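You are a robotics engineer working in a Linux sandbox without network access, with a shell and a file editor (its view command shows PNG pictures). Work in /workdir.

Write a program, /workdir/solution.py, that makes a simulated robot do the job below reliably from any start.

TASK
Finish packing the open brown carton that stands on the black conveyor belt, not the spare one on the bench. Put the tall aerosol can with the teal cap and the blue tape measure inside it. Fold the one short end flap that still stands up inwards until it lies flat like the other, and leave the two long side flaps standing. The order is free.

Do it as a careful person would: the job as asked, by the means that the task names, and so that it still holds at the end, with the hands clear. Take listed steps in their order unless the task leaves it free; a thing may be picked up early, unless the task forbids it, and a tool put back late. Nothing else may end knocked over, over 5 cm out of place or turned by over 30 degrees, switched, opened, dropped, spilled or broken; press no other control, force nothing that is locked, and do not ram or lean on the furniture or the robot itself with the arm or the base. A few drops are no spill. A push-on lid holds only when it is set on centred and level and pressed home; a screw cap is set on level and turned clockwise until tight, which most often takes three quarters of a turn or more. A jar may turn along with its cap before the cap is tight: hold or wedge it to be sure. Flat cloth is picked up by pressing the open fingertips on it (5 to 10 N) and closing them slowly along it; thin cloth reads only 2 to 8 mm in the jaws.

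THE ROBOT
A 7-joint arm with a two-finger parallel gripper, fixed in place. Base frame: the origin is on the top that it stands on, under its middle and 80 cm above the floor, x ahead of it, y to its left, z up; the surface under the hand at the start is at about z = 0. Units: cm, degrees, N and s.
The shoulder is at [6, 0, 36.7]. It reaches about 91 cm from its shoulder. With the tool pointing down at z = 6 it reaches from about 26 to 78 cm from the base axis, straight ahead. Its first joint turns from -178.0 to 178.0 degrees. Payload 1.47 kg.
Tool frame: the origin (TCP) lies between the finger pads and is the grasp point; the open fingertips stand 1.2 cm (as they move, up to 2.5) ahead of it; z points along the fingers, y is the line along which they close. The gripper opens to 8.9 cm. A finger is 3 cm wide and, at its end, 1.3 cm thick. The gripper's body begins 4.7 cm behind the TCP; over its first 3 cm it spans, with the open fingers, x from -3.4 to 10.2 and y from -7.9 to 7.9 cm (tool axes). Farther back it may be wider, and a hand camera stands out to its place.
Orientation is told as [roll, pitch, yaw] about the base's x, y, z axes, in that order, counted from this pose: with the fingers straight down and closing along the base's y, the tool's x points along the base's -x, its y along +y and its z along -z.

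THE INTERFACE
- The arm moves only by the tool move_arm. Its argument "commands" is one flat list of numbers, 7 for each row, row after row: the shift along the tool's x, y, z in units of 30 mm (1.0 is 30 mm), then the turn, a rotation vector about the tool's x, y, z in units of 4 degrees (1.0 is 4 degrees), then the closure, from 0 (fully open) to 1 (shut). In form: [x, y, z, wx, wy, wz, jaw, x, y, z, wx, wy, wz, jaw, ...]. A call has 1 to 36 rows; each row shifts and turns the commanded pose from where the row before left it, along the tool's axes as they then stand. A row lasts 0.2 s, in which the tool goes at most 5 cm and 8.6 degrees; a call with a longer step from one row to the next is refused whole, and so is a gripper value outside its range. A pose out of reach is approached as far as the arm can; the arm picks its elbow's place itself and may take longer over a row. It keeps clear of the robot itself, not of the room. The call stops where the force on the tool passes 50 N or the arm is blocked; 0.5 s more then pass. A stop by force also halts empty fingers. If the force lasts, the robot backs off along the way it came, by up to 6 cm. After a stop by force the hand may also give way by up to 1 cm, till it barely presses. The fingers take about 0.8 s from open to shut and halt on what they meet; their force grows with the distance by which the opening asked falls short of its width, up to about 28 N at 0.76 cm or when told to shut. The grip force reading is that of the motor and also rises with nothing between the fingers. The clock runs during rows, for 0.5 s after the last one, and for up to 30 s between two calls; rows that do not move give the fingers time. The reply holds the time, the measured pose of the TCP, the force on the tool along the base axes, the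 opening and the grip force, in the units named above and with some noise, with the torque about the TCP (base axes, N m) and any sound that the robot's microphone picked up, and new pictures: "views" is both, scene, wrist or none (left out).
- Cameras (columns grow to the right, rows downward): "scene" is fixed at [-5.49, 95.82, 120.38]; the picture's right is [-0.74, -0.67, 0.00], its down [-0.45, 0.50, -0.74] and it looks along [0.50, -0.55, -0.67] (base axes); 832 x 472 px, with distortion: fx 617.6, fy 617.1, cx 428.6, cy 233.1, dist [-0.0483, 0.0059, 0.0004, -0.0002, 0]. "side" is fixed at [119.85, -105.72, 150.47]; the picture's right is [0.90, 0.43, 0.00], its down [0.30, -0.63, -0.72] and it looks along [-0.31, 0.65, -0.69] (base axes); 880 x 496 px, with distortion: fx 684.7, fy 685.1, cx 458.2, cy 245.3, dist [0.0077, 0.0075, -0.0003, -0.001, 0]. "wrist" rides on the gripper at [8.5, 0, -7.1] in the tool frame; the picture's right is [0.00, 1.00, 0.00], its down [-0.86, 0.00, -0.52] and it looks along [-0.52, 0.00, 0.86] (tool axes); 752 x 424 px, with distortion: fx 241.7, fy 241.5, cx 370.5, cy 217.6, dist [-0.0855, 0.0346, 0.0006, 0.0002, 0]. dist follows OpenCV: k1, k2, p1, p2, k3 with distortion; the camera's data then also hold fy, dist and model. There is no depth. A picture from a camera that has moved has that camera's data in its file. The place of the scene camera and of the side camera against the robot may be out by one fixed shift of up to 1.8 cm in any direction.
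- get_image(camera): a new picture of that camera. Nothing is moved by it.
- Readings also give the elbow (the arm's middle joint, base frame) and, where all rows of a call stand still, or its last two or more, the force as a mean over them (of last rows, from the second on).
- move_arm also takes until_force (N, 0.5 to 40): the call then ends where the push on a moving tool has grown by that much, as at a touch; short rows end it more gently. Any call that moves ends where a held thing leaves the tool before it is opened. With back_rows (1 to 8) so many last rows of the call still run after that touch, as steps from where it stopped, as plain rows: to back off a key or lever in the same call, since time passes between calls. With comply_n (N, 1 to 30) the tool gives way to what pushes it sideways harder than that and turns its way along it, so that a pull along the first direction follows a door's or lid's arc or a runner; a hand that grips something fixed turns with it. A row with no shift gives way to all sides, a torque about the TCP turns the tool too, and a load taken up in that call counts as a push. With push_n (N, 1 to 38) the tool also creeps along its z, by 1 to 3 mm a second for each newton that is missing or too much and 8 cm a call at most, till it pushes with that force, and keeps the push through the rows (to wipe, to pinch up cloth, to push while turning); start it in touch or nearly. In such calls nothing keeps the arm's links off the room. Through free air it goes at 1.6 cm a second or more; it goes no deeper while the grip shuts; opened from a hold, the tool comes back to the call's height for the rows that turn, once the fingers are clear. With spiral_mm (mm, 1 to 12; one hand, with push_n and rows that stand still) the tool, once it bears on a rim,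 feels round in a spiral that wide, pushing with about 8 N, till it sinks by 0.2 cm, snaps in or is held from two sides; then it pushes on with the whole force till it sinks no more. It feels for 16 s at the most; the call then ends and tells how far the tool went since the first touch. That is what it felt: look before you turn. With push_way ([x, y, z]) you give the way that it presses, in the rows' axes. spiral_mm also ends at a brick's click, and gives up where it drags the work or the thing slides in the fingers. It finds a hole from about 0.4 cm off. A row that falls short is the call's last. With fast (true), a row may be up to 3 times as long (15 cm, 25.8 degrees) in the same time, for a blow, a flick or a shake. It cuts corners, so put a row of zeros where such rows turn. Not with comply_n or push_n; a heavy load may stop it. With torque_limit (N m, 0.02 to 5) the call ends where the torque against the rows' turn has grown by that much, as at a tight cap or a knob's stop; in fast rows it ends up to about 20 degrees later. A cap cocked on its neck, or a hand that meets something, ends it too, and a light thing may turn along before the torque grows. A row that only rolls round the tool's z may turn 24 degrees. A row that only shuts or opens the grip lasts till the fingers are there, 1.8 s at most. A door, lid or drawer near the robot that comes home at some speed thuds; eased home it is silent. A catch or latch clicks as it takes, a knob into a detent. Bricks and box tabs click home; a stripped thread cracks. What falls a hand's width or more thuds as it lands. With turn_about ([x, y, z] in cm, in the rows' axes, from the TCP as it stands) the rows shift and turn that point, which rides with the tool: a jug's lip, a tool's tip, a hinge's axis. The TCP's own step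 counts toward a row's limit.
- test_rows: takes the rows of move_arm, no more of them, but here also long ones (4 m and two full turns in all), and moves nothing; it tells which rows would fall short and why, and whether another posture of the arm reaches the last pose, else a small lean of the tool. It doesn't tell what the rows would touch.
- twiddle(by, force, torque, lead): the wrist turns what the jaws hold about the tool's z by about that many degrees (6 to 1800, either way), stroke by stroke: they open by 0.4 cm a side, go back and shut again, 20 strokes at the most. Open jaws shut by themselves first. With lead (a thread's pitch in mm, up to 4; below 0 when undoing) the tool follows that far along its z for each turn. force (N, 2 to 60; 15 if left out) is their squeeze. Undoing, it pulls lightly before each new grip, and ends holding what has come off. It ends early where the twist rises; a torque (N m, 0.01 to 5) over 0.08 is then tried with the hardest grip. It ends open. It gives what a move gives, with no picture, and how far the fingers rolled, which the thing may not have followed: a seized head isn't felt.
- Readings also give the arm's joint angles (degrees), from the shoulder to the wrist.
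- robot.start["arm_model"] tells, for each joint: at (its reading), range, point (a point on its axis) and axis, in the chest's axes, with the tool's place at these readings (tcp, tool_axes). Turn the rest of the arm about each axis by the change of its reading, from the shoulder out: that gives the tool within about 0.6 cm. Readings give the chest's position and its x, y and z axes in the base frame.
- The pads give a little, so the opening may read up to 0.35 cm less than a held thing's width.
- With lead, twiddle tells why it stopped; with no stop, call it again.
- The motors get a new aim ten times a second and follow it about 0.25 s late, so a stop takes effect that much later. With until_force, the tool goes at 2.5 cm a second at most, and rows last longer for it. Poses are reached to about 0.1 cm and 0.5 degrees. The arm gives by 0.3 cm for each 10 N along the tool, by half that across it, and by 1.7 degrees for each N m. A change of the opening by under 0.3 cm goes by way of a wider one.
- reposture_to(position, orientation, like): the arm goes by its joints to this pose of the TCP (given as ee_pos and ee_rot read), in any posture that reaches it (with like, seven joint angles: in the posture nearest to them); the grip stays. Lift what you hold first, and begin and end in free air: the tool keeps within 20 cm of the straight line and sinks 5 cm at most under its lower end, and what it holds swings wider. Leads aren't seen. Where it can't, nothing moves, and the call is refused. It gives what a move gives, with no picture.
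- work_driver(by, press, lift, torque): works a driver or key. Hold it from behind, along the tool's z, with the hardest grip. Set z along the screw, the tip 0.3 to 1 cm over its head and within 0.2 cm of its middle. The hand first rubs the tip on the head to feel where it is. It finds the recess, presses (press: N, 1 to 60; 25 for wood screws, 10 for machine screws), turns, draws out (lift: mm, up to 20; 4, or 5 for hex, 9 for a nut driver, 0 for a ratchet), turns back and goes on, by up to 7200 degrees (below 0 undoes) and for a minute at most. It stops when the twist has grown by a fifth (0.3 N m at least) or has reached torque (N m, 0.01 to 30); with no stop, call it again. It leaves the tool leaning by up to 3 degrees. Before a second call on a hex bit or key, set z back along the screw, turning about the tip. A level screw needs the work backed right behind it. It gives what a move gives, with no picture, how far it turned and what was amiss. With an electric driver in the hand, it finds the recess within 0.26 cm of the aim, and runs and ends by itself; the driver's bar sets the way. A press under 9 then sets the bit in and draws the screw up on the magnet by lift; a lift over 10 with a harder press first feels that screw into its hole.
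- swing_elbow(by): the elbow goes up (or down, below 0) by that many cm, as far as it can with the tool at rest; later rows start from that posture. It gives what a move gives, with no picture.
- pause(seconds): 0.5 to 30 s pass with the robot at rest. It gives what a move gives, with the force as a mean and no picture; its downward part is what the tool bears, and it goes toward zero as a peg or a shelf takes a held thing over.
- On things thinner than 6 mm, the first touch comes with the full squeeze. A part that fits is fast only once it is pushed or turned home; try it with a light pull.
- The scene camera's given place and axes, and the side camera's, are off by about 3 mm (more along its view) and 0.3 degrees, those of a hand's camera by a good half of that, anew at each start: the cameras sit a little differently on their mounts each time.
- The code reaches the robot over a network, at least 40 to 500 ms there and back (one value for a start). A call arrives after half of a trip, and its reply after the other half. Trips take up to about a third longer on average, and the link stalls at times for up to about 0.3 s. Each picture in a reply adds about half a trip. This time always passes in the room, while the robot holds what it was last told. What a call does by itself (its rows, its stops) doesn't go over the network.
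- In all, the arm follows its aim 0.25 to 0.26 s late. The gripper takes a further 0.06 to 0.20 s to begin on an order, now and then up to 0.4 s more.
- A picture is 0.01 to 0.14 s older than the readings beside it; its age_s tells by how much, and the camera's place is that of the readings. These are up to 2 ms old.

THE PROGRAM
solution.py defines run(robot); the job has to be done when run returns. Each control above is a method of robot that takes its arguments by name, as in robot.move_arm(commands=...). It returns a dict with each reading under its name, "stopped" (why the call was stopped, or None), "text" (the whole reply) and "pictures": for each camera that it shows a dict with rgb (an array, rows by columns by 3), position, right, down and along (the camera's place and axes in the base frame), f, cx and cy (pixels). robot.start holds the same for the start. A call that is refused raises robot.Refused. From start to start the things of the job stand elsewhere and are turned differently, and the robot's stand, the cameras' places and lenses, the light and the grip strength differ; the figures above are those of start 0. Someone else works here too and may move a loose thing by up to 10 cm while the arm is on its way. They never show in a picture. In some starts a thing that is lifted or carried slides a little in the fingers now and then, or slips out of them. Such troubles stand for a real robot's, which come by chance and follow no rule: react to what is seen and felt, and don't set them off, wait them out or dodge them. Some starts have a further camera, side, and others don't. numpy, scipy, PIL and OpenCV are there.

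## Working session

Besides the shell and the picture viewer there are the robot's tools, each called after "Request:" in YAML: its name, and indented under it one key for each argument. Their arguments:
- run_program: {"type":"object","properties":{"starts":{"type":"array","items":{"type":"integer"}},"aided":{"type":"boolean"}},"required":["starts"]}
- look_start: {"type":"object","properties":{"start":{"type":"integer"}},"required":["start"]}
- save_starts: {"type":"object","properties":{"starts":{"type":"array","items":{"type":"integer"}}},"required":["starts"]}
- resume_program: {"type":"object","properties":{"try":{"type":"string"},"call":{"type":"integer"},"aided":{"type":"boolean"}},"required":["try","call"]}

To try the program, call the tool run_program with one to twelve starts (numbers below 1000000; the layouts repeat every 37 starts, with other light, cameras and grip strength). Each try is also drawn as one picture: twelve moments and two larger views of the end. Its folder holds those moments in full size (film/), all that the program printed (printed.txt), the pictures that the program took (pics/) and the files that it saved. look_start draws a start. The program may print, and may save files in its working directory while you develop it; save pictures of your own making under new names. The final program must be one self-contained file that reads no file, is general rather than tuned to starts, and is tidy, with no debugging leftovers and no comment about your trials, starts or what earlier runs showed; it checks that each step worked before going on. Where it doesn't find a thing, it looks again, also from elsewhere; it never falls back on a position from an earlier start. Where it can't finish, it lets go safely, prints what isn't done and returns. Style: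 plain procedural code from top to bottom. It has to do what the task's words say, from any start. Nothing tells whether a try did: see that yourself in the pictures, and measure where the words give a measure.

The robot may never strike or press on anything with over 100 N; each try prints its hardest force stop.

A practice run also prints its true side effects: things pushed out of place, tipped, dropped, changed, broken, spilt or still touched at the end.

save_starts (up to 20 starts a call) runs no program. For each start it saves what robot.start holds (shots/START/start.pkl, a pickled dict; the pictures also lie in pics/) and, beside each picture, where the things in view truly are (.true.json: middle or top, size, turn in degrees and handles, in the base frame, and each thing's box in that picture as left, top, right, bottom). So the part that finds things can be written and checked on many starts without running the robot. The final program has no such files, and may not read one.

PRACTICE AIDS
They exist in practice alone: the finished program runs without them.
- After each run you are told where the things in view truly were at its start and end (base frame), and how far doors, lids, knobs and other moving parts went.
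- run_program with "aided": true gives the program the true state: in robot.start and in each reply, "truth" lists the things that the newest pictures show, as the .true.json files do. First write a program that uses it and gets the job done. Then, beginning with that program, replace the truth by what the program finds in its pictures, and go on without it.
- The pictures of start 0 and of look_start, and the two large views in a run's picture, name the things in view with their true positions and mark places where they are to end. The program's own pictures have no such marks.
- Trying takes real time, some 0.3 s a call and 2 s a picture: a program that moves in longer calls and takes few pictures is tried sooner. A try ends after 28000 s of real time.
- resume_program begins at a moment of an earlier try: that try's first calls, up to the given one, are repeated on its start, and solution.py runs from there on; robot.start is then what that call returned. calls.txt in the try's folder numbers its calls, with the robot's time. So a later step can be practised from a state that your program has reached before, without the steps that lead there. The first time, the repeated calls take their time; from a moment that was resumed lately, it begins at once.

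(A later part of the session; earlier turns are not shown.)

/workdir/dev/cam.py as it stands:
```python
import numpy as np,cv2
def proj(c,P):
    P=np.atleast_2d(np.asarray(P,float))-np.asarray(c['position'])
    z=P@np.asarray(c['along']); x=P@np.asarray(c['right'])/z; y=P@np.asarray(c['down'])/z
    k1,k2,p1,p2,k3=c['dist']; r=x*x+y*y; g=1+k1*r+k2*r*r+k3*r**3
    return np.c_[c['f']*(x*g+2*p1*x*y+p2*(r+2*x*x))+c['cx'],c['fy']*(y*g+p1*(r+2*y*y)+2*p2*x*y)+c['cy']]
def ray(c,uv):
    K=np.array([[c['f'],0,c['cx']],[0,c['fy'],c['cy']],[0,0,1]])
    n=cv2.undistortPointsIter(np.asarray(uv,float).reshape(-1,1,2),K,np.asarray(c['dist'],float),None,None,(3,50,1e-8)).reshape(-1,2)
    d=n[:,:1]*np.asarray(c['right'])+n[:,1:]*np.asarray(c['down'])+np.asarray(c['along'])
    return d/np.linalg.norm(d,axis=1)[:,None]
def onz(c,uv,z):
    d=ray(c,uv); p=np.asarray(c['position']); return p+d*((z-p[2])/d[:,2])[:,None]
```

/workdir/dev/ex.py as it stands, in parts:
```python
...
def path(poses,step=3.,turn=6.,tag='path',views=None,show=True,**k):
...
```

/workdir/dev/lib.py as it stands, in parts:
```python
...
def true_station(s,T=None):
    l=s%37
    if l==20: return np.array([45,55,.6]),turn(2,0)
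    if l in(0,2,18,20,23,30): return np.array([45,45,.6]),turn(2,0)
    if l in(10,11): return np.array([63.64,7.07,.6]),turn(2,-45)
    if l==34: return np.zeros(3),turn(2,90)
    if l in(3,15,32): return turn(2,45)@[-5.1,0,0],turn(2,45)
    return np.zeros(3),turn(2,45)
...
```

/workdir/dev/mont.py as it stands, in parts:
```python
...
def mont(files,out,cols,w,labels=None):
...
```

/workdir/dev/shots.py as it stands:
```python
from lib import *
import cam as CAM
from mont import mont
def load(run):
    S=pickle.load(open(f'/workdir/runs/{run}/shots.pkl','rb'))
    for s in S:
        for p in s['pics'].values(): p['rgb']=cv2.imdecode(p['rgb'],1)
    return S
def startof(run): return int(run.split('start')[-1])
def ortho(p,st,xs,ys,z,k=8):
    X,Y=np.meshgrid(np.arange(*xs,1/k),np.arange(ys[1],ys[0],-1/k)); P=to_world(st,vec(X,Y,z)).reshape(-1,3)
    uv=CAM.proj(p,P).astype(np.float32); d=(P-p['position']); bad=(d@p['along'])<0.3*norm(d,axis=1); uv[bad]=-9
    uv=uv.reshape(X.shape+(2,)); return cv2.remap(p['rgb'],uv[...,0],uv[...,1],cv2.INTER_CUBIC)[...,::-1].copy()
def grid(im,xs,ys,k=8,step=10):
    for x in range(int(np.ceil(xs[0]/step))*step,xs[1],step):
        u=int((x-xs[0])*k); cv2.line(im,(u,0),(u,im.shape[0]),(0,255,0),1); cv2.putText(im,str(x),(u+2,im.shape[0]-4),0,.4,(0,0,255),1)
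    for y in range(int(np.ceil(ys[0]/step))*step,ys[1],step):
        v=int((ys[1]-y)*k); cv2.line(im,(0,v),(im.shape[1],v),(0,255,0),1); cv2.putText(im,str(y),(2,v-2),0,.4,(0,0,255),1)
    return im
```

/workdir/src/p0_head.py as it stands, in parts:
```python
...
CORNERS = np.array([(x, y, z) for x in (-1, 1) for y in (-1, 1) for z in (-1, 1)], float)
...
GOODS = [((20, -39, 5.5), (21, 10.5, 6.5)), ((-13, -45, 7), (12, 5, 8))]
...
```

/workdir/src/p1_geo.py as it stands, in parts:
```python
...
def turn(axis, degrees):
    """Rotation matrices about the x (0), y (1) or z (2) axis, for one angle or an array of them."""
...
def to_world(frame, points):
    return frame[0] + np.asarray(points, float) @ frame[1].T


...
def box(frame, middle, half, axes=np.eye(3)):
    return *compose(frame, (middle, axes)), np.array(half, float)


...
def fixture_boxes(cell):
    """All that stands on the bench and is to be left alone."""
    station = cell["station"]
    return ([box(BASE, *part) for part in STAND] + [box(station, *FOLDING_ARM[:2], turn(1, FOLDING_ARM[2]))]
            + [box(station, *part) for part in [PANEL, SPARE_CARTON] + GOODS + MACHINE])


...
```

View /tmp/m2.png

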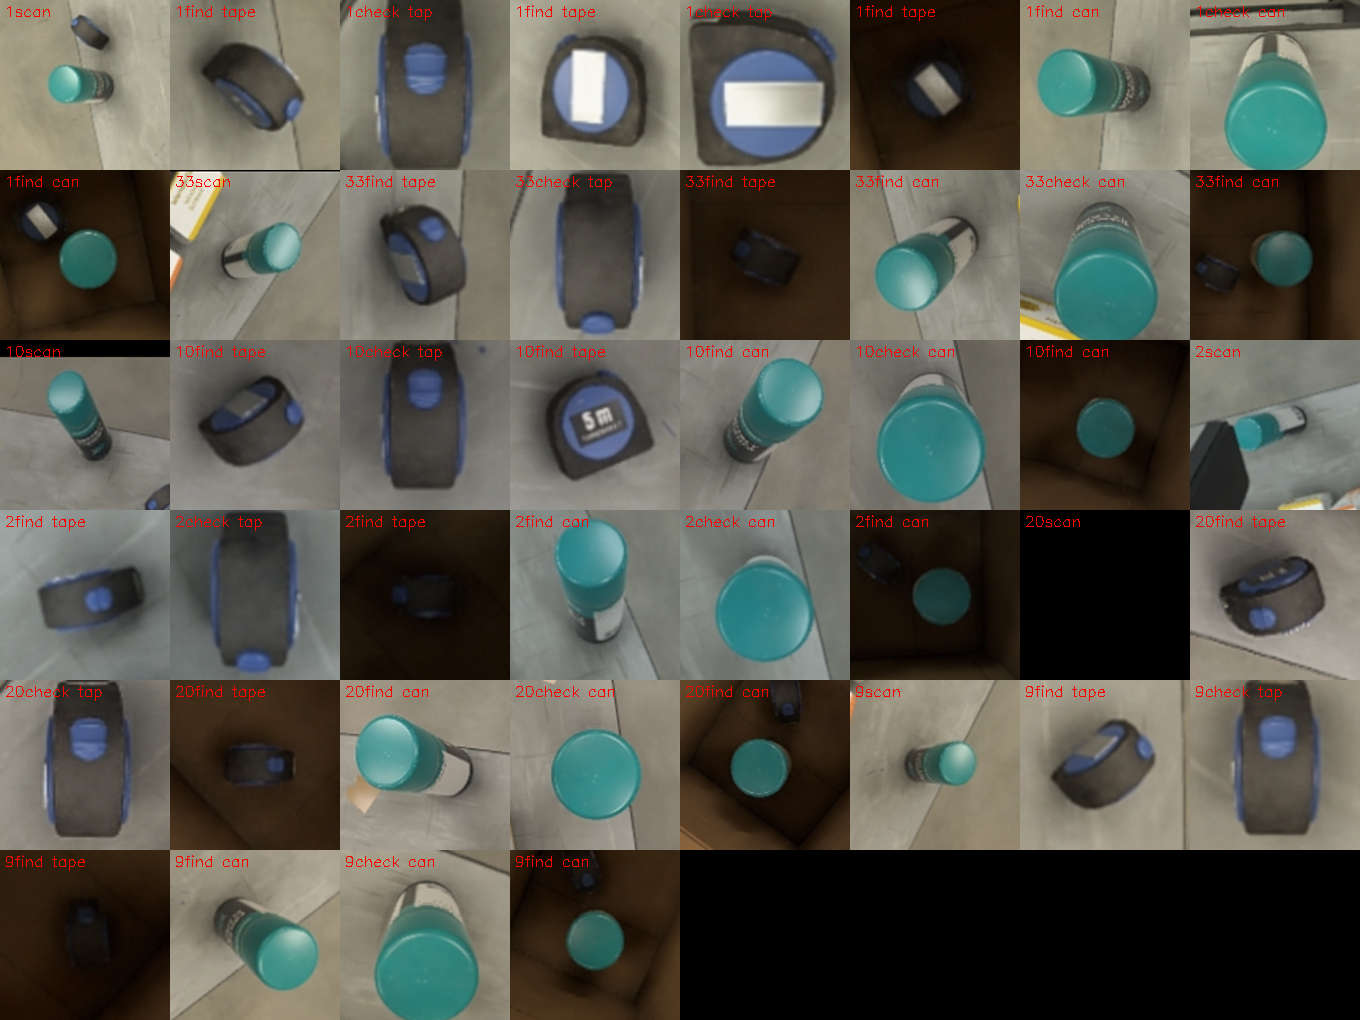

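```bash
cd /workdir; python - <<'E'
s=open('src/p0_head.py').read()
a=s.index('BELT = ')
s=s[:a]+'''BELT_X, FRAME_Y = (-11.0, 89.0), 23.5
BENCH_Z = -0.6
TENSIONERS = [((-0.5, y, 0), (8.5, 2.7, 1)) for y in (-22, 22)]
PANEL = ((65, -34.5, 3.5), (23.5, 10, 4.5))
SPARE_CARTON = ((-43, 7, 18), (19.5, 14, 19.5))
MACHINE = [((40, 50, 60), (55, 9, 80)), ((120, 0, 60), (32.5, 60, 80))]
FOLDING_ARM = ((79, 0, 55), (12, 5, 4.5), -35)
GOODS_HEIGHT = 15.0
'''
open('src/p0_head.py','w').write(s)
s=open('src/p1_geo.py').read()
s=s.replace('[PANEL, SPARE_CARTON] + GOODS + MACHINE','[PANEL, SPARE_CARTON] + MACHINE')
open('src/p1_geo.py','w').write(s)
E
cat > /tmp/a.py <<'E'
import sys; sys.path.insert(0,'/workdir/dev')
from shots import *
# the folding arm seen from the side and above, with the model box drawn in
ims=[]
for run,i,c in [('010_start33',1,'wrist'),('010_start33',3,'wrist'),('010_start4',1,'wrist'),('010_start4',0,'scene'),('010_start9',0,'scene'),('010_start12',0,'side')]:
    S=load(run); st=true_station(startof(run)); p=S[i]['pics'][c]; k=4
    im=cv2.resize(p['rgb'][...,::-1],None,fx=k,fy=k,interpolation=cv2.INTER_CUBIC)
    m,ax,h=box(st,*FOLDING_ARM[:2],turn(1,FOLDING_ARM[2])); P=to_world((m,ax),CORNERS*h); uv=((CAM.proj(p,P)+.5)*k).astype(int)
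    for a in range(8):
        for b in range(a):
            if np.abs(CORNERS[a]-CORNERS[b]).sum()==2: cv2.line(im,tuple(map(int,uv[a])),tuple(map(int,uv[b])),(0,255,0),1)
    u,v=((CAM.proj(p,to_world(st,(71.1,0,49.5)))[0]+.5)*k).astype(int); cv2.circle(im,(u,v),4,(0,0,255),-1); r=330
    im=np.pad(im,((r*3,r*3),(r*3,r*3),(0,0)))[v+2*r:v+4*r,u+2*r:u+4*r]; ims.append(((im/255.)**.7*255).astype(np.uint8))
mont(ims,'/tmp/m3.png',3,420)
E
python /tmp/a.py && echo ok
```

```text
ok
```

View /tmp/m3.png

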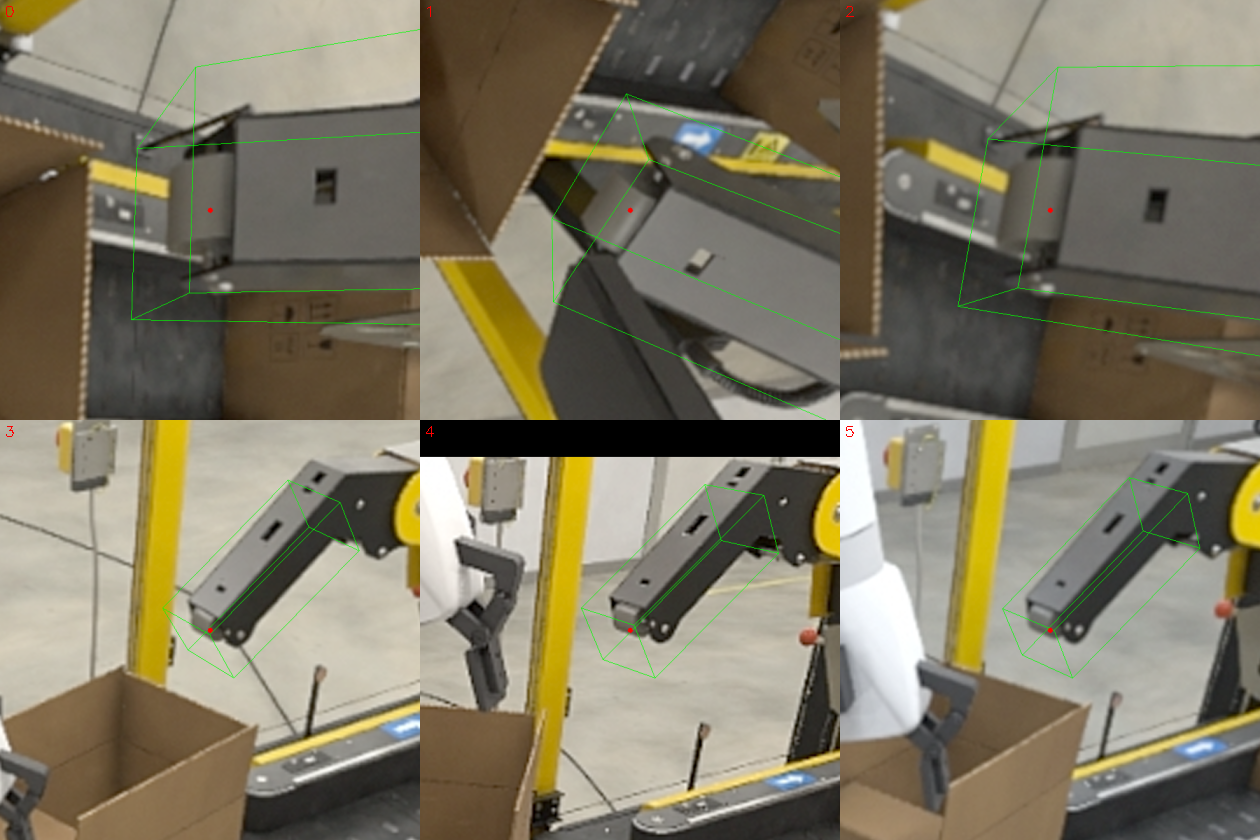

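```bash
cd /workdir; ls -la . src dev runs; wc -l src/*.py dev/*.py; cat src/p0_head.py src/p1_geo.py
```

```text
.:
total 40
drwxr-xr-x  9 agent agent 4096 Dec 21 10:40 .
drwxr-xr-x 22 root  root  4096 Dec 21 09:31 ..
drwx------  3 agent agent 4096 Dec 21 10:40 .config
drwxr-xr-x  3 agent agent 4096 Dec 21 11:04 dev
drwxr-xr-x  2 agent agent 4096 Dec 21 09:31 pics
drwxr-xr-x 22 agent agent 4096 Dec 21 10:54 runs
drwxr-xr-x 41 agent agent 4096 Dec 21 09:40 shots
-rw-r--r--  1 agent agent  181 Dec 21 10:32 solution.py
drwxr-xr-x  2 agent agent 4096 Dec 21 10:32 src
drwxr-xr-x  3 agent agent 4096 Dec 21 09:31 start0

dev:
total 9408
drwxr-xr-x 3 agent agent    4096 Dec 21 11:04 .
drwxr-xr-x 9 agent agent    4096 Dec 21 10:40 ..
drwxr-xr-x 2 agent agent    4096 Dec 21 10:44 __pycache__
-rw-r--r-- 1 agent agent    2921 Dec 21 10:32 aided.py
-rw-r--r-- 1 agent agent     998 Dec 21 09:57 body.py
-rw-r--r-- 1 agent agent     815 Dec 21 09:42 cam.py
-rw-r--r-- 1 agent agent    2930 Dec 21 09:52 carve.py
-rw-r--r-- 1 agent agent 9551881 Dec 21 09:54 carved.pkl
-rw-r--r-- 1 agent agent    1566 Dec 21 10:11 deep.py
-rw-r--r-- 1 agent agent    3057 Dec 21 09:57 ex.py
-rw-r--r-- 1 agent agent    3577 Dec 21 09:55 fitcaps.py
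-rw-r--r-- 1 agent agent    1848 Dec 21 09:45 kin.py
-rw-r--r-- 1 agent agent    1248 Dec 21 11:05 lib.py
-rw-r--r-- 1 agent agent     766 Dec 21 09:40 mont.py
-rw-r--r-- 1 agent agent    1090 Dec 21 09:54 over.py
-rw-r--r-- 1 agent agent    1997 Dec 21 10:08 room.py
-rw-r--r-- 1 agent agent    1082 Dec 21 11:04 shots.py
-rw-r--r-- 1 agent agent     586 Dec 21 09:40 tab.py
-rw-r--r-- 1 agent agent    2082 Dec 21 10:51 trace.py
-rw-r--r-- 1 agent agent    1242 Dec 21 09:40 truth.py

runs:
total 88
drwxr-xr-x 22 agent agent 4096 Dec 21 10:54 .
drwxr-xr-x  9 agent agent 4096 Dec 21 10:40 ..
drwxr-xr-x  3 agent agent 4096 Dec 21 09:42 003_start3
drwxr-xr-x  4 agent agent 4096 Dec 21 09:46 004_start3
drwxr-xr-x  4 agent agent 4096 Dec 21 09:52 005_start0
drwxr-xr-x  4 agent agent 4096 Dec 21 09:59 006_start5
drwxr-xr-x  4 agent agent 4096 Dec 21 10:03 007_start5
drwxr-xr-x  4 agent agent 4096 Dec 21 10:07 008_start30
drwxr-xr-x  4 agent agent 4096 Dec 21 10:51 009_start0
drwxr-xr-x  4 agent agent 4096 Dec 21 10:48 009_start3
drwxr-xr-x  4 agent agent 4096 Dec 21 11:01 010_start1
drwxr-xr-x  4 agent agent 4096 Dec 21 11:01 010_start10
drwxr-xr-x  4 agent agent 4096 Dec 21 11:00 010_start12
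drwxr-xr-x  4 agent agent 4096 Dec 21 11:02 010_start2
drwxr-xr-x  4 agent agent 4096 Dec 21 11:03 010_start20
drwxr-xr-x  4 agent agent 4096 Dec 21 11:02 010_start23
drwxr-xr-x  4 agent agent 4096 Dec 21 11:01 010_start30
drwxr-xr-x  4 agent agent 4096 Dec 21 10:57 010_start33
drwxr-xr-x  4 agent agent 4096 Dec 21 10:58 010_start34
drwxr-xr-x  4 agent agent 4096 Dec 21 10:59 010_start4
drwxr-xr-x  4 agent agent 4096 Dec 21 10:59 010_start6
drwxr-xr-x  4 agent agent 4096 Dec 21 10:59 010_start9

src:
total 52
drwxr-xr-x 2 agent agent  4096 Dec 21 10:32 .
drwxr-xr-x 9 agent agent  4096 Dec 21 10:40 ..
-rw-r--r-- 1 agent agent  3178 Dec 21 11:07 p0_head.py
-rw-r--r-- 1 agent agent 11422 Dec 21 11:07 p1_geo.py
-rw-r--r-- 1 agent agent  5176 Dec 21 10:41 p2_move.py
-rw-r--r-- 1 agent agent 14108 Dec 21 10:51 p4_work.py
-rw-r--r-- 1 agent agent   964 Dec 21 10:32 p5_run.py
   61 src/p0_head.py
  255 src/p1_geo.py
  107 src/p2_move.py
  299 src/p4_work.py
   33 src/p5_run.py
   55 dev/aided.py
   15 dev/body.py
   13 dev/cam.py
   48 dev/carve.py
   26 dev/deep.py
   58 dev/ex.py
   57 dev/fitcaps.py
   31 dev/kin.py
   23 dev/lib.py
   14 dev/mont.py
   16 dev/over.py
   27 dev/room.py
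   19 dev/shots.py
   11 dev/tab.py
   43 dev/trace.py
   22 dev/truth.py
 1233 total
"""Pack the carton on the conveyor: put in the tape measure and the can, fold the standing end flap.

Units are cm and degrees. A frame or pose is a pair (position, axes) in the robot's base frame.
The dict `cell` holds the robot, its latest readings and what has been seen of the room.
"""
import cv2
import numpy as np
from numpy.linalg import norm
from scipy.optimize import least_squares
from scipy.spatial.transform import Rotation

RANDOM = np.random.default_rng(0)
UP = np.array([0.0, 0.0, 1.0])
DOWNWARD = np.diag([-1.0, 1.0, -1.0])
BASE = (np.zeros(3), np.eye(3))
CORNERS = np.array([(x, y, z) for x in (-1, 1) for y in (-1, 1) for z in (-1, 1)], float)

# The arm: offset and twist before each joint, and the part of the joints' ranges that is used.
LINKS = [((6, 0, 36.7), 0), ((0, 0, 0), -90), ((0, -29.3, 0), 90), ((5.25, 0, 0), 90),
         ((7.75, -34.25, 0), 90), ((0, 0, 0), 90), ((7.6, 9.7, 0), -90)]
SHOULDER = np.array(LINKS[0][0], float)
JOINT_MIN = np.array([-155.0, -100, -155, 40, -155, -70, -158])
JOINT_MAX = np.array([155.0, 105, 155, 160, 155, 145, 158])
FULL_OPENING = 8.9
CAMERA_IN_HAND = np.array([8.5, 0, -7.1])

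# Its shape, as capsules: link (7 is the tool frame), the two ends, radius. Then its plate, column and mast.
CAPSULES = [
    (2, (0, 0, -10), (1.6, 2, -1.4), 4.5), (2, (5, 2.4, 0), (5.2, -2.6, 0), 4.6),
    (3, (0, 0, 7), (6.4, -7.5, 7), 4.5), (3, (7.8, -8, 0), (7.8, -18, 0), 4.4),
    (4, (0, 0, -17.4), (0, 2, -14), 4.1), (4, (0, 2, -14), (0, 6.7, -5.5), 3.7),
    (4, (0, 6.7, -5.5), (0, 6, 0), 3.6), (4, (0, 1, -12), (0, 3, -3), 3.3),
    (5, (0, 0, -1), (0, 0, 2), 4.1), (5, (0, 0, 1), (7.6, -0.5, 0), 3.9),
    (5, (7.6, 0, 0), (7.6, 10, 0), 3.9), (5, (2.5, 2.3, 0.5), (6.6, 5, 0.5), 3.6),
    (7, (0, -2, -12.4), (0, -2.2, -7.8), 3.3), (7, (0, 2, -12.4), (0, 2.2, -7.8), 3.3),
    (7, (-1.8, -3.4, -6.2), (-1.8, 3.4, -6.2), 1.6), (7, (1.8, -3.4, -6.2), (1.8, 3.4, -6.2), 1.6),
    (7, (4.5, 0, -12), (7.5, 0, -9.5), 1.5), (7, (9.2, 0, -8.3), (9.2, 0, -8.3), 2.3),
    (7, (-4, 0, -8.3), (-4, 0, -10.5), 2.3)]
STAND = [((0, 4, 4), (16, 19, 4)), ((6, 0, 20), (5, 5, 20)), ((-12, 18, 60), (4, 4, 60))]

# The carton, with x from the standing end flap to the folded one.
# Its flaps (left, right, standing end, folded end): middle of the hinge, inward heading, half length.
FLAPS = [((0, 11.8, 25.6), -90, 17.8), ((0, -11.8, 25.6), 90, 17.8),
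         ((-17.8, 0, 25.2), 0, 11.6), ((17.8, 0, 25.2), 180, 11.6)]
END_FLAP = 2
FLAP_WIDTH = 11.5
CARTON_FLOOR = 0.8

# Half sizes of the things to pack. The can's z runs up to its cap; the tape measure's y is its thin way.
HALF = {"tape measure": np.array([3.6, 1.6, 3.35]), "can": np.array([3.3, 3.3, 8.8])}
CAP_HEIGHT = 4.6

# The packing station, with x along the belt and z up from the belt's top. Boxes are middle and half size.
BELT_X, FRAME_Y = (-11.0, 89.0), 23.5
BENCH_Z = -0.6
TENSIONERS = [((-0.5, y, 0), (8.5, 2.7, 1)) for y in (-22, 22)]
PANEL = ((65, -34.5, 3.5), (23.5, 10, 4.5))
SPARE_CARTON = ((-43, 7, 18), (19.5, 14, 19.5))
MACHINE = [((40, 50, 60), (55, 9, 80)), ((120, 0, 60), (32.5, 60, 80))]
FOLDING_ARM = ((79, 0, 55), (12, 5, 4.5), -35)
GOODS_HEIGHT = 15.0


# ---------------------------------------------------------------- geometry

def turn(axis, degrees):
    """Rotation matrices about the x (0), y (1) or z (2) axis, for one angle or an array of them."""
    angle = np.radians(degrees)
    i, j = (axis + 1) % 3, (axis + 2) % 3
    matrix = np.zeros(np.shape(angle) + (3, 3))
    matrix[..., axis, axis] = 1
    matrix[..., i, i] = matrix[..., j, j] = np.cos(angle)
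    matrix[..., j, i] = np.sin(angle)
    matrix[..., i, j] = -np.sin(angle)
    return matrix


def apply(rotation, vector):
    return (rotation @ np.asarray(vector, float)[..., None])[..., 0]


def vec(x, y, z):
    return np.stack(np.broadcast_arrays(x, y, z), -1).astype(float)


def wrap(degrees):
    return (degrees + 180) % 360 - 180


def heading(vector):
    return np.degrees(np.arctan2(vector[..., 1], vector[..., 0]))


def bearing(point):
    return heading(point - SHOULDER)


def reach(point):
    return norm((point - SHOULDER)[..., :2], axis=-1)


def tip_over(lean, toward):
    """The rotation that swings a downward direction by `lean` toward a heading."""
    return turn(2, toward) @ turn(1, -lean) @ turn(2, -toward)


def hand(yaw, lean=0.0, toward=0.0):
    """Fingers down with the hand's camera on the side `yaw`, then leaned to point `toward` a heading."""
    return tip_over(lean, toward) @ turn(2, yaw + 180) @ DOWNWARD


def to_world(frame, points):
    return frame[0] + np.asarray(points, float) @ frame[1].T


def to_local(frame, points):
    return (np.asarray(points, float) - frame[0]) @ frame[1]


def compose(frame, inner):
    return frame[0] + apply(frame[1], inner[0]), frame[1] @ inner[1]


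def invert(frame):
    return -frame[0] @ frame[1], frame[1].T


def box(frame, middle, half, axes=np.eye(3)):
    return *compose(frame, (middle, axes)), np.array(half, float)


def distance_to_boxes(points, boxes):
    """From each point to the nearest box: 10 at the most, and below 0 inside one."""
    flat = np.ones((4, points[..., 0].size), np.float32)
    flat[:3] = np.moveaxis(points, -1, 0).reshape(3, -1)
    nearest = np.full(flat.shape[1], 10, np.float32)
    for middle, axes, half in boxes:
        beyond = np.abs(np.float32(np.c_[axes.T, -middle @ axes]) @ flat)
        beyond -= np.float32(half)[:, None]
        near = np.flatnonzero(beyond.max(0) < nearest)
        beyond = beyond[:, near]
        nearest[near] = np.minimum(nearest[near], norm(beyond.clip(0), axis=0) + beyond.max(0).clip(None, 0))
    return nearest.reshape(points.shape[:-1])


def extent(name, axes, direction):
    """How far a thing with these axes reaches from its middle in a direction."""
    along = np.abs(apply(np.swapaxes(axes, -1, -2), direction))
    if name == "can":
        return HALF[name][0] * norm(along[..., :2], axis=-1) + HALF[name][2] * along[..., 2]
    return along @ HALF[name]


def flap_frame(carton, flap):
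    """On the middle of a flap's hinge: x inward while it stands, y along the hinge, z up the flap."""
    hinge, inward, _ = FLAPS[flap]
    return compose(carton["frame"], (hinge, turn(2, inward) @ turn(1, carton["tilts"][flap])))


def carton_boxes(carton, flaps=range(4)):
    walls = [box(carton["frame"], (x, y, z / 2), (0.25, length, z / 2), turn(2, inward))
             for (x, y, z), inward, length in FLAPS]
    return walls + [box(flap_frame(carton, flap), (0, 0, FLAP_WIDTH / 2), (0.25, FLAPS[flap][2], FLAP_WIDTH / 2))
                    for flap in flaps]


def fixture_boxes(cell):
    """All that stands on the bench and is to be left alone."""
    station = cell["station"]
    return ([box(BASE, *part) for part in STAND] + [box(station, *FOLDING_ARM[:2], turn(1, FOLDING_ARM[2]))]
            + [box(station, *part) for part in [PANEL, SPARE_CARTON] + MACHINE])


def obstacles(cell, but=None, flaps=range(4)):
    """Boxes round everything known. Until the station is found, all that is low or far counts as taken."""
    if cell["station"] is None:
        ring = [box((SHOULDER, turn(2, angle)), (74, 0, 0), (10, 40, 90)) for angle in range(-90, 91, 45)]
        return ring + [box(BASE, (60, 0, 0), (45, 90, 40)), box(BASE, (-30, 0, 60), (16, 90, 60))]
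    boxes = fixture_boxes(cell) + [box(cell["station"], (0, 0, BENCH_Z - 13), (200, 200, 10))]
    if cell["carton"] is None:
        return boxes + [box(cell["station"], (55, 0, 19), (36, 34, 19))]
    boxes += [box(frame, (0, 0, 0), HALF[name]) for name, frame in cell["things"].items() if name != but]
    return boxes + (carton_boxes(cell["carton"], flaps) if but != "carton" else [])


# ---------------------------------------------------------------- arm model and planning

def link_frames(joints):
    """Origins and axes of the seven links and the tool, for an array of postures."""
    angles = np.array(joints, float)
    angles[..., 3] = 180 - angles[..., 3]
    axes = np.broadcast_to(np.eye(3), angles.shape[:-1] + (3, 3))
    origin, origins, frames = 0, [], []
    for i, (offset, twist) in enumerate(LINKS):
        origin = origin + axes @ np.array(offset, float)
        axes = axes @ turn(0, twist) @ turn(2, angles[..., i])
        origins.append(origin)
        frames.append(axes)
    return np.stack(origins + [origin + 15 * axes[..., 2]], -2), np.stack(frames + [axes], -3)


def tool_pose(joints):
    origins, frames = link_frames(joints)
    return origins[..., 7, :], frames[..., 7, :, :]


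def solve_arm(joints, position, rotation, steps):
    """Least joint motion to the poses, which is how the arm itself follows rows. Also gives the miss."""
    for _ in range(steps):
        origins, frames = link_frames(joints)
        error = rotation @ frames[:, 7].swapaxes(1, 2)
        twist = (error - error.swapaxes(1, 2))[:, [2, 0, 1], [1, 2, 0]]
        twist /= np.sqrt(np.maximum(1 + np.trace(error, axis1=1, axis2=2), 1e-6))[:, None]
        miss = np.concatenate([position - origins[:, 7], 30 * twist], 1)
        axes = frames[:, :7, :, 2] * np.array([1, 1, 1, -1, 1, 1, 1])[:, None]
        jacobian = np.concatenate([np.cross(axes, origins[:, 7:] - origins[:, :7]), 30 * axes], 2)
        damped = jacobian.swapaxes(1, 2) @ jacobian + np.eye(6)
        change = np.degrees(jacobian @ np.linalg.solve(damped, miss[..., None]))[..., 0]
        joints = joints + change * np.minimum(1, 25 / (np.abs(change).max(1, keepdims=True) + 1e-9))
    return joints, norm(miss, axis=1)


def thing_capsules(name):
    if name == "can":
        return [((0, 0, -5.6), (0, 0, 5.6), 3.4)]
    return [((-1.9, 0, z), (1.9, 0, z), 1.9) for z in (-1.6, 0, 1.6)]


def spheres(capsules):
    """Rows of link, centre and radius that cover these capsules."""
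    rows = []
    for link, a, b, radius in capsules:
        count = 1 + int(np.ceil(norm(np.subtract(a, b)) / max(0.75 * radius, 1.2)))
        rows += [(link, *centre, radius) for centre in np.linspace(a, b, count)]
    return np.array(rows)


def body_spheres(opening, held=None):
    """Spheres round the arm, the fingers at this opening, and a held thing (its name and its frame in the hand)."""
    capsules = list(CAPSULES)
    ahead = np.sqrt(5.5 ** 2 - (opening / 2 - 0.9) ** 2) - 4.2
    for side in (-1, 1):
        pad = side * (opening / 2 + 0.65)
        capsules.append((7, (0, side * 3.5, -9), (0, pad + side * 1.55, ahead - 4.9), 1.6))
        capsules += [(7, (x, pad + side * 0.7, ahead - 3), (x, pad, ahead + 0.4), 0.85) for x in (-0.7, 0.7)]
    if held:
        capsules += [(7, *to_world(held[1], [a, b]), radius) for a, b, radius in thing_capsules(held[0])]
    return spheres(capsules)


def sphere_centres(joints, body):
    origins, frames = link_frames(joints)
    weights = np.zeros((8, 4, len(body)), np.float32)
    weights[body[:, 0].astype(int), :, np.arange(len(body))] = np.c_[body[:, 1:4], np.ones(len(body))]
    links = np.moveaxis(np.concatenate([frames, origins[..., None]], -1), -2, 0).astype(np.float32)
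    centres = links.reshape(-1, 32) @ weights.reshape(32, -1)
    return np.moveaxis(centres.reshape(links.shape[:-2] + (len(body),)), 0, -1)


def clearance(joints, body, boxes):
    """Least gap between the arm and the boxes, for each posture."""
    return (distance_to_boxes(sphere_centres(joints, body), boxes) - body[:, 4]).min(-1)


def search(cost_of, low, high, broods=5, rounds=12, size=120):
    """The choices between `low` and `high` that cost least, bred from some broods of random trials, and their cost."""
    low, high = np.array(low, float), np.array(high, float)
    best = RANDOM.uniform(low, high, (broods * size, len(low)))
    best[0] = (low + high) / 2
    costs = np.concatenate([cost_of(trials) for trials in np.split(best, broods)])
    for part in np.linspace(0, 1, rounds):
        order = np.argsort(costs)[:int(size * (0.25 - 0.19 * part))]
        best, costs = best[order], costs[order]
        parent, one, other = best[(len(best) * RANDOM.random((3, size)) ** [[1.6], [1], [1]]).astype(int)]
        scale = 0.12 * 0.1 ** part * 0.2 ** RANDOM.random((size, 1))
        change = (one - other) * RANDOM.random((size, 1)) ** 2 + RANDOM.normal(size=parent.shape) * scale * (high - low)
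        trials = np.clip(parent + change, low, high)
        best, costs = np.vstack([best, trials]), np.append(costs, cost_of(trials))
    return best[costs.argmin()], costs.min()


def follow(positions, rotations, swivel):
    """Postures along paths of tool poses, begun with the elbow swivelled so far, and how badly each path fits."""
    azimuth, zero = bearing(positions[:, 0]), np.zeros(len(positions))
    pointing = apply(turn(2, -azimuth), rotations[:, 0, :, 2])
    pitch = np.degrees(np.arctan2(pointing[:, 0], -pointing[:, 2]))
    joints = np.stack([azimuth + swivel, zero + 25, -1.1 * swivel, zero + 75, zero, 80 - pitch, zero], 1)
    joints[:, 6] = heading((tool_pose(joints)[1].swapaxes(1, 2) @ rotations[:, 0])[:, :, 0])
    postures, misfit = [], 0
    for k in range(positions.shape[1]):
        joints, miss = solve_arm(joints, positions[:, k], rotations[:, k], 3 if k else 9)
        overrun = np.maximum(JOINT_MIN - joints, joints - JOINT_MAX).clip(0).max(1)
        misfit = np.maximum(misfit, np.maximum(miss - 0.15, 0) + 0.1 * overrun)
        postures.append(joints)
    return np.stack(postures, 1), misfit


def plan(path_of, rate, low, high, **effort):
    """The best path of the tool for choices between `low` and `high`, or None where the arm can take none.

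    path_of(*choices) gives the tool's poses, and rate(postures, *choices) a cost and a shortfall (above 0 is unfit).
    """
    def judge(trials):
        positions, rotations = path_of(*trials[:, :-1].T[..., None])
        rotations = np.broadcast_to(rotations, positions.shape + (3,))
        postures, misfit = follow(positions, rotations, trials[:, -1])
        cost, shortfall = rate(postures, *trials[:, :-1].T)
        shortfall = np.maximum(shortfall, 0) + misfit
        strain = 0.004 * np.abs(trials[:, -1]) + 0.03 * (55 - postures[..., 3].min(1)).clip(0)
        return cost + strain + 20 * shortfall + 2 * (shortfall > 0), shortfall, positions, rotations, postures

    choices, _ = search(lambda trials: judge(trials)[0], [*low, -65], [*high, 65], **effort)
    cost, shortfall, positions, rotations, postures = (part[0] for part in judge(choices[None]))
    if shortfall > 0:
        return None
    return {"cost": cost, "choices": choices[:-1], "path": list(zip(positions, rotations)), "postures": postures}
```

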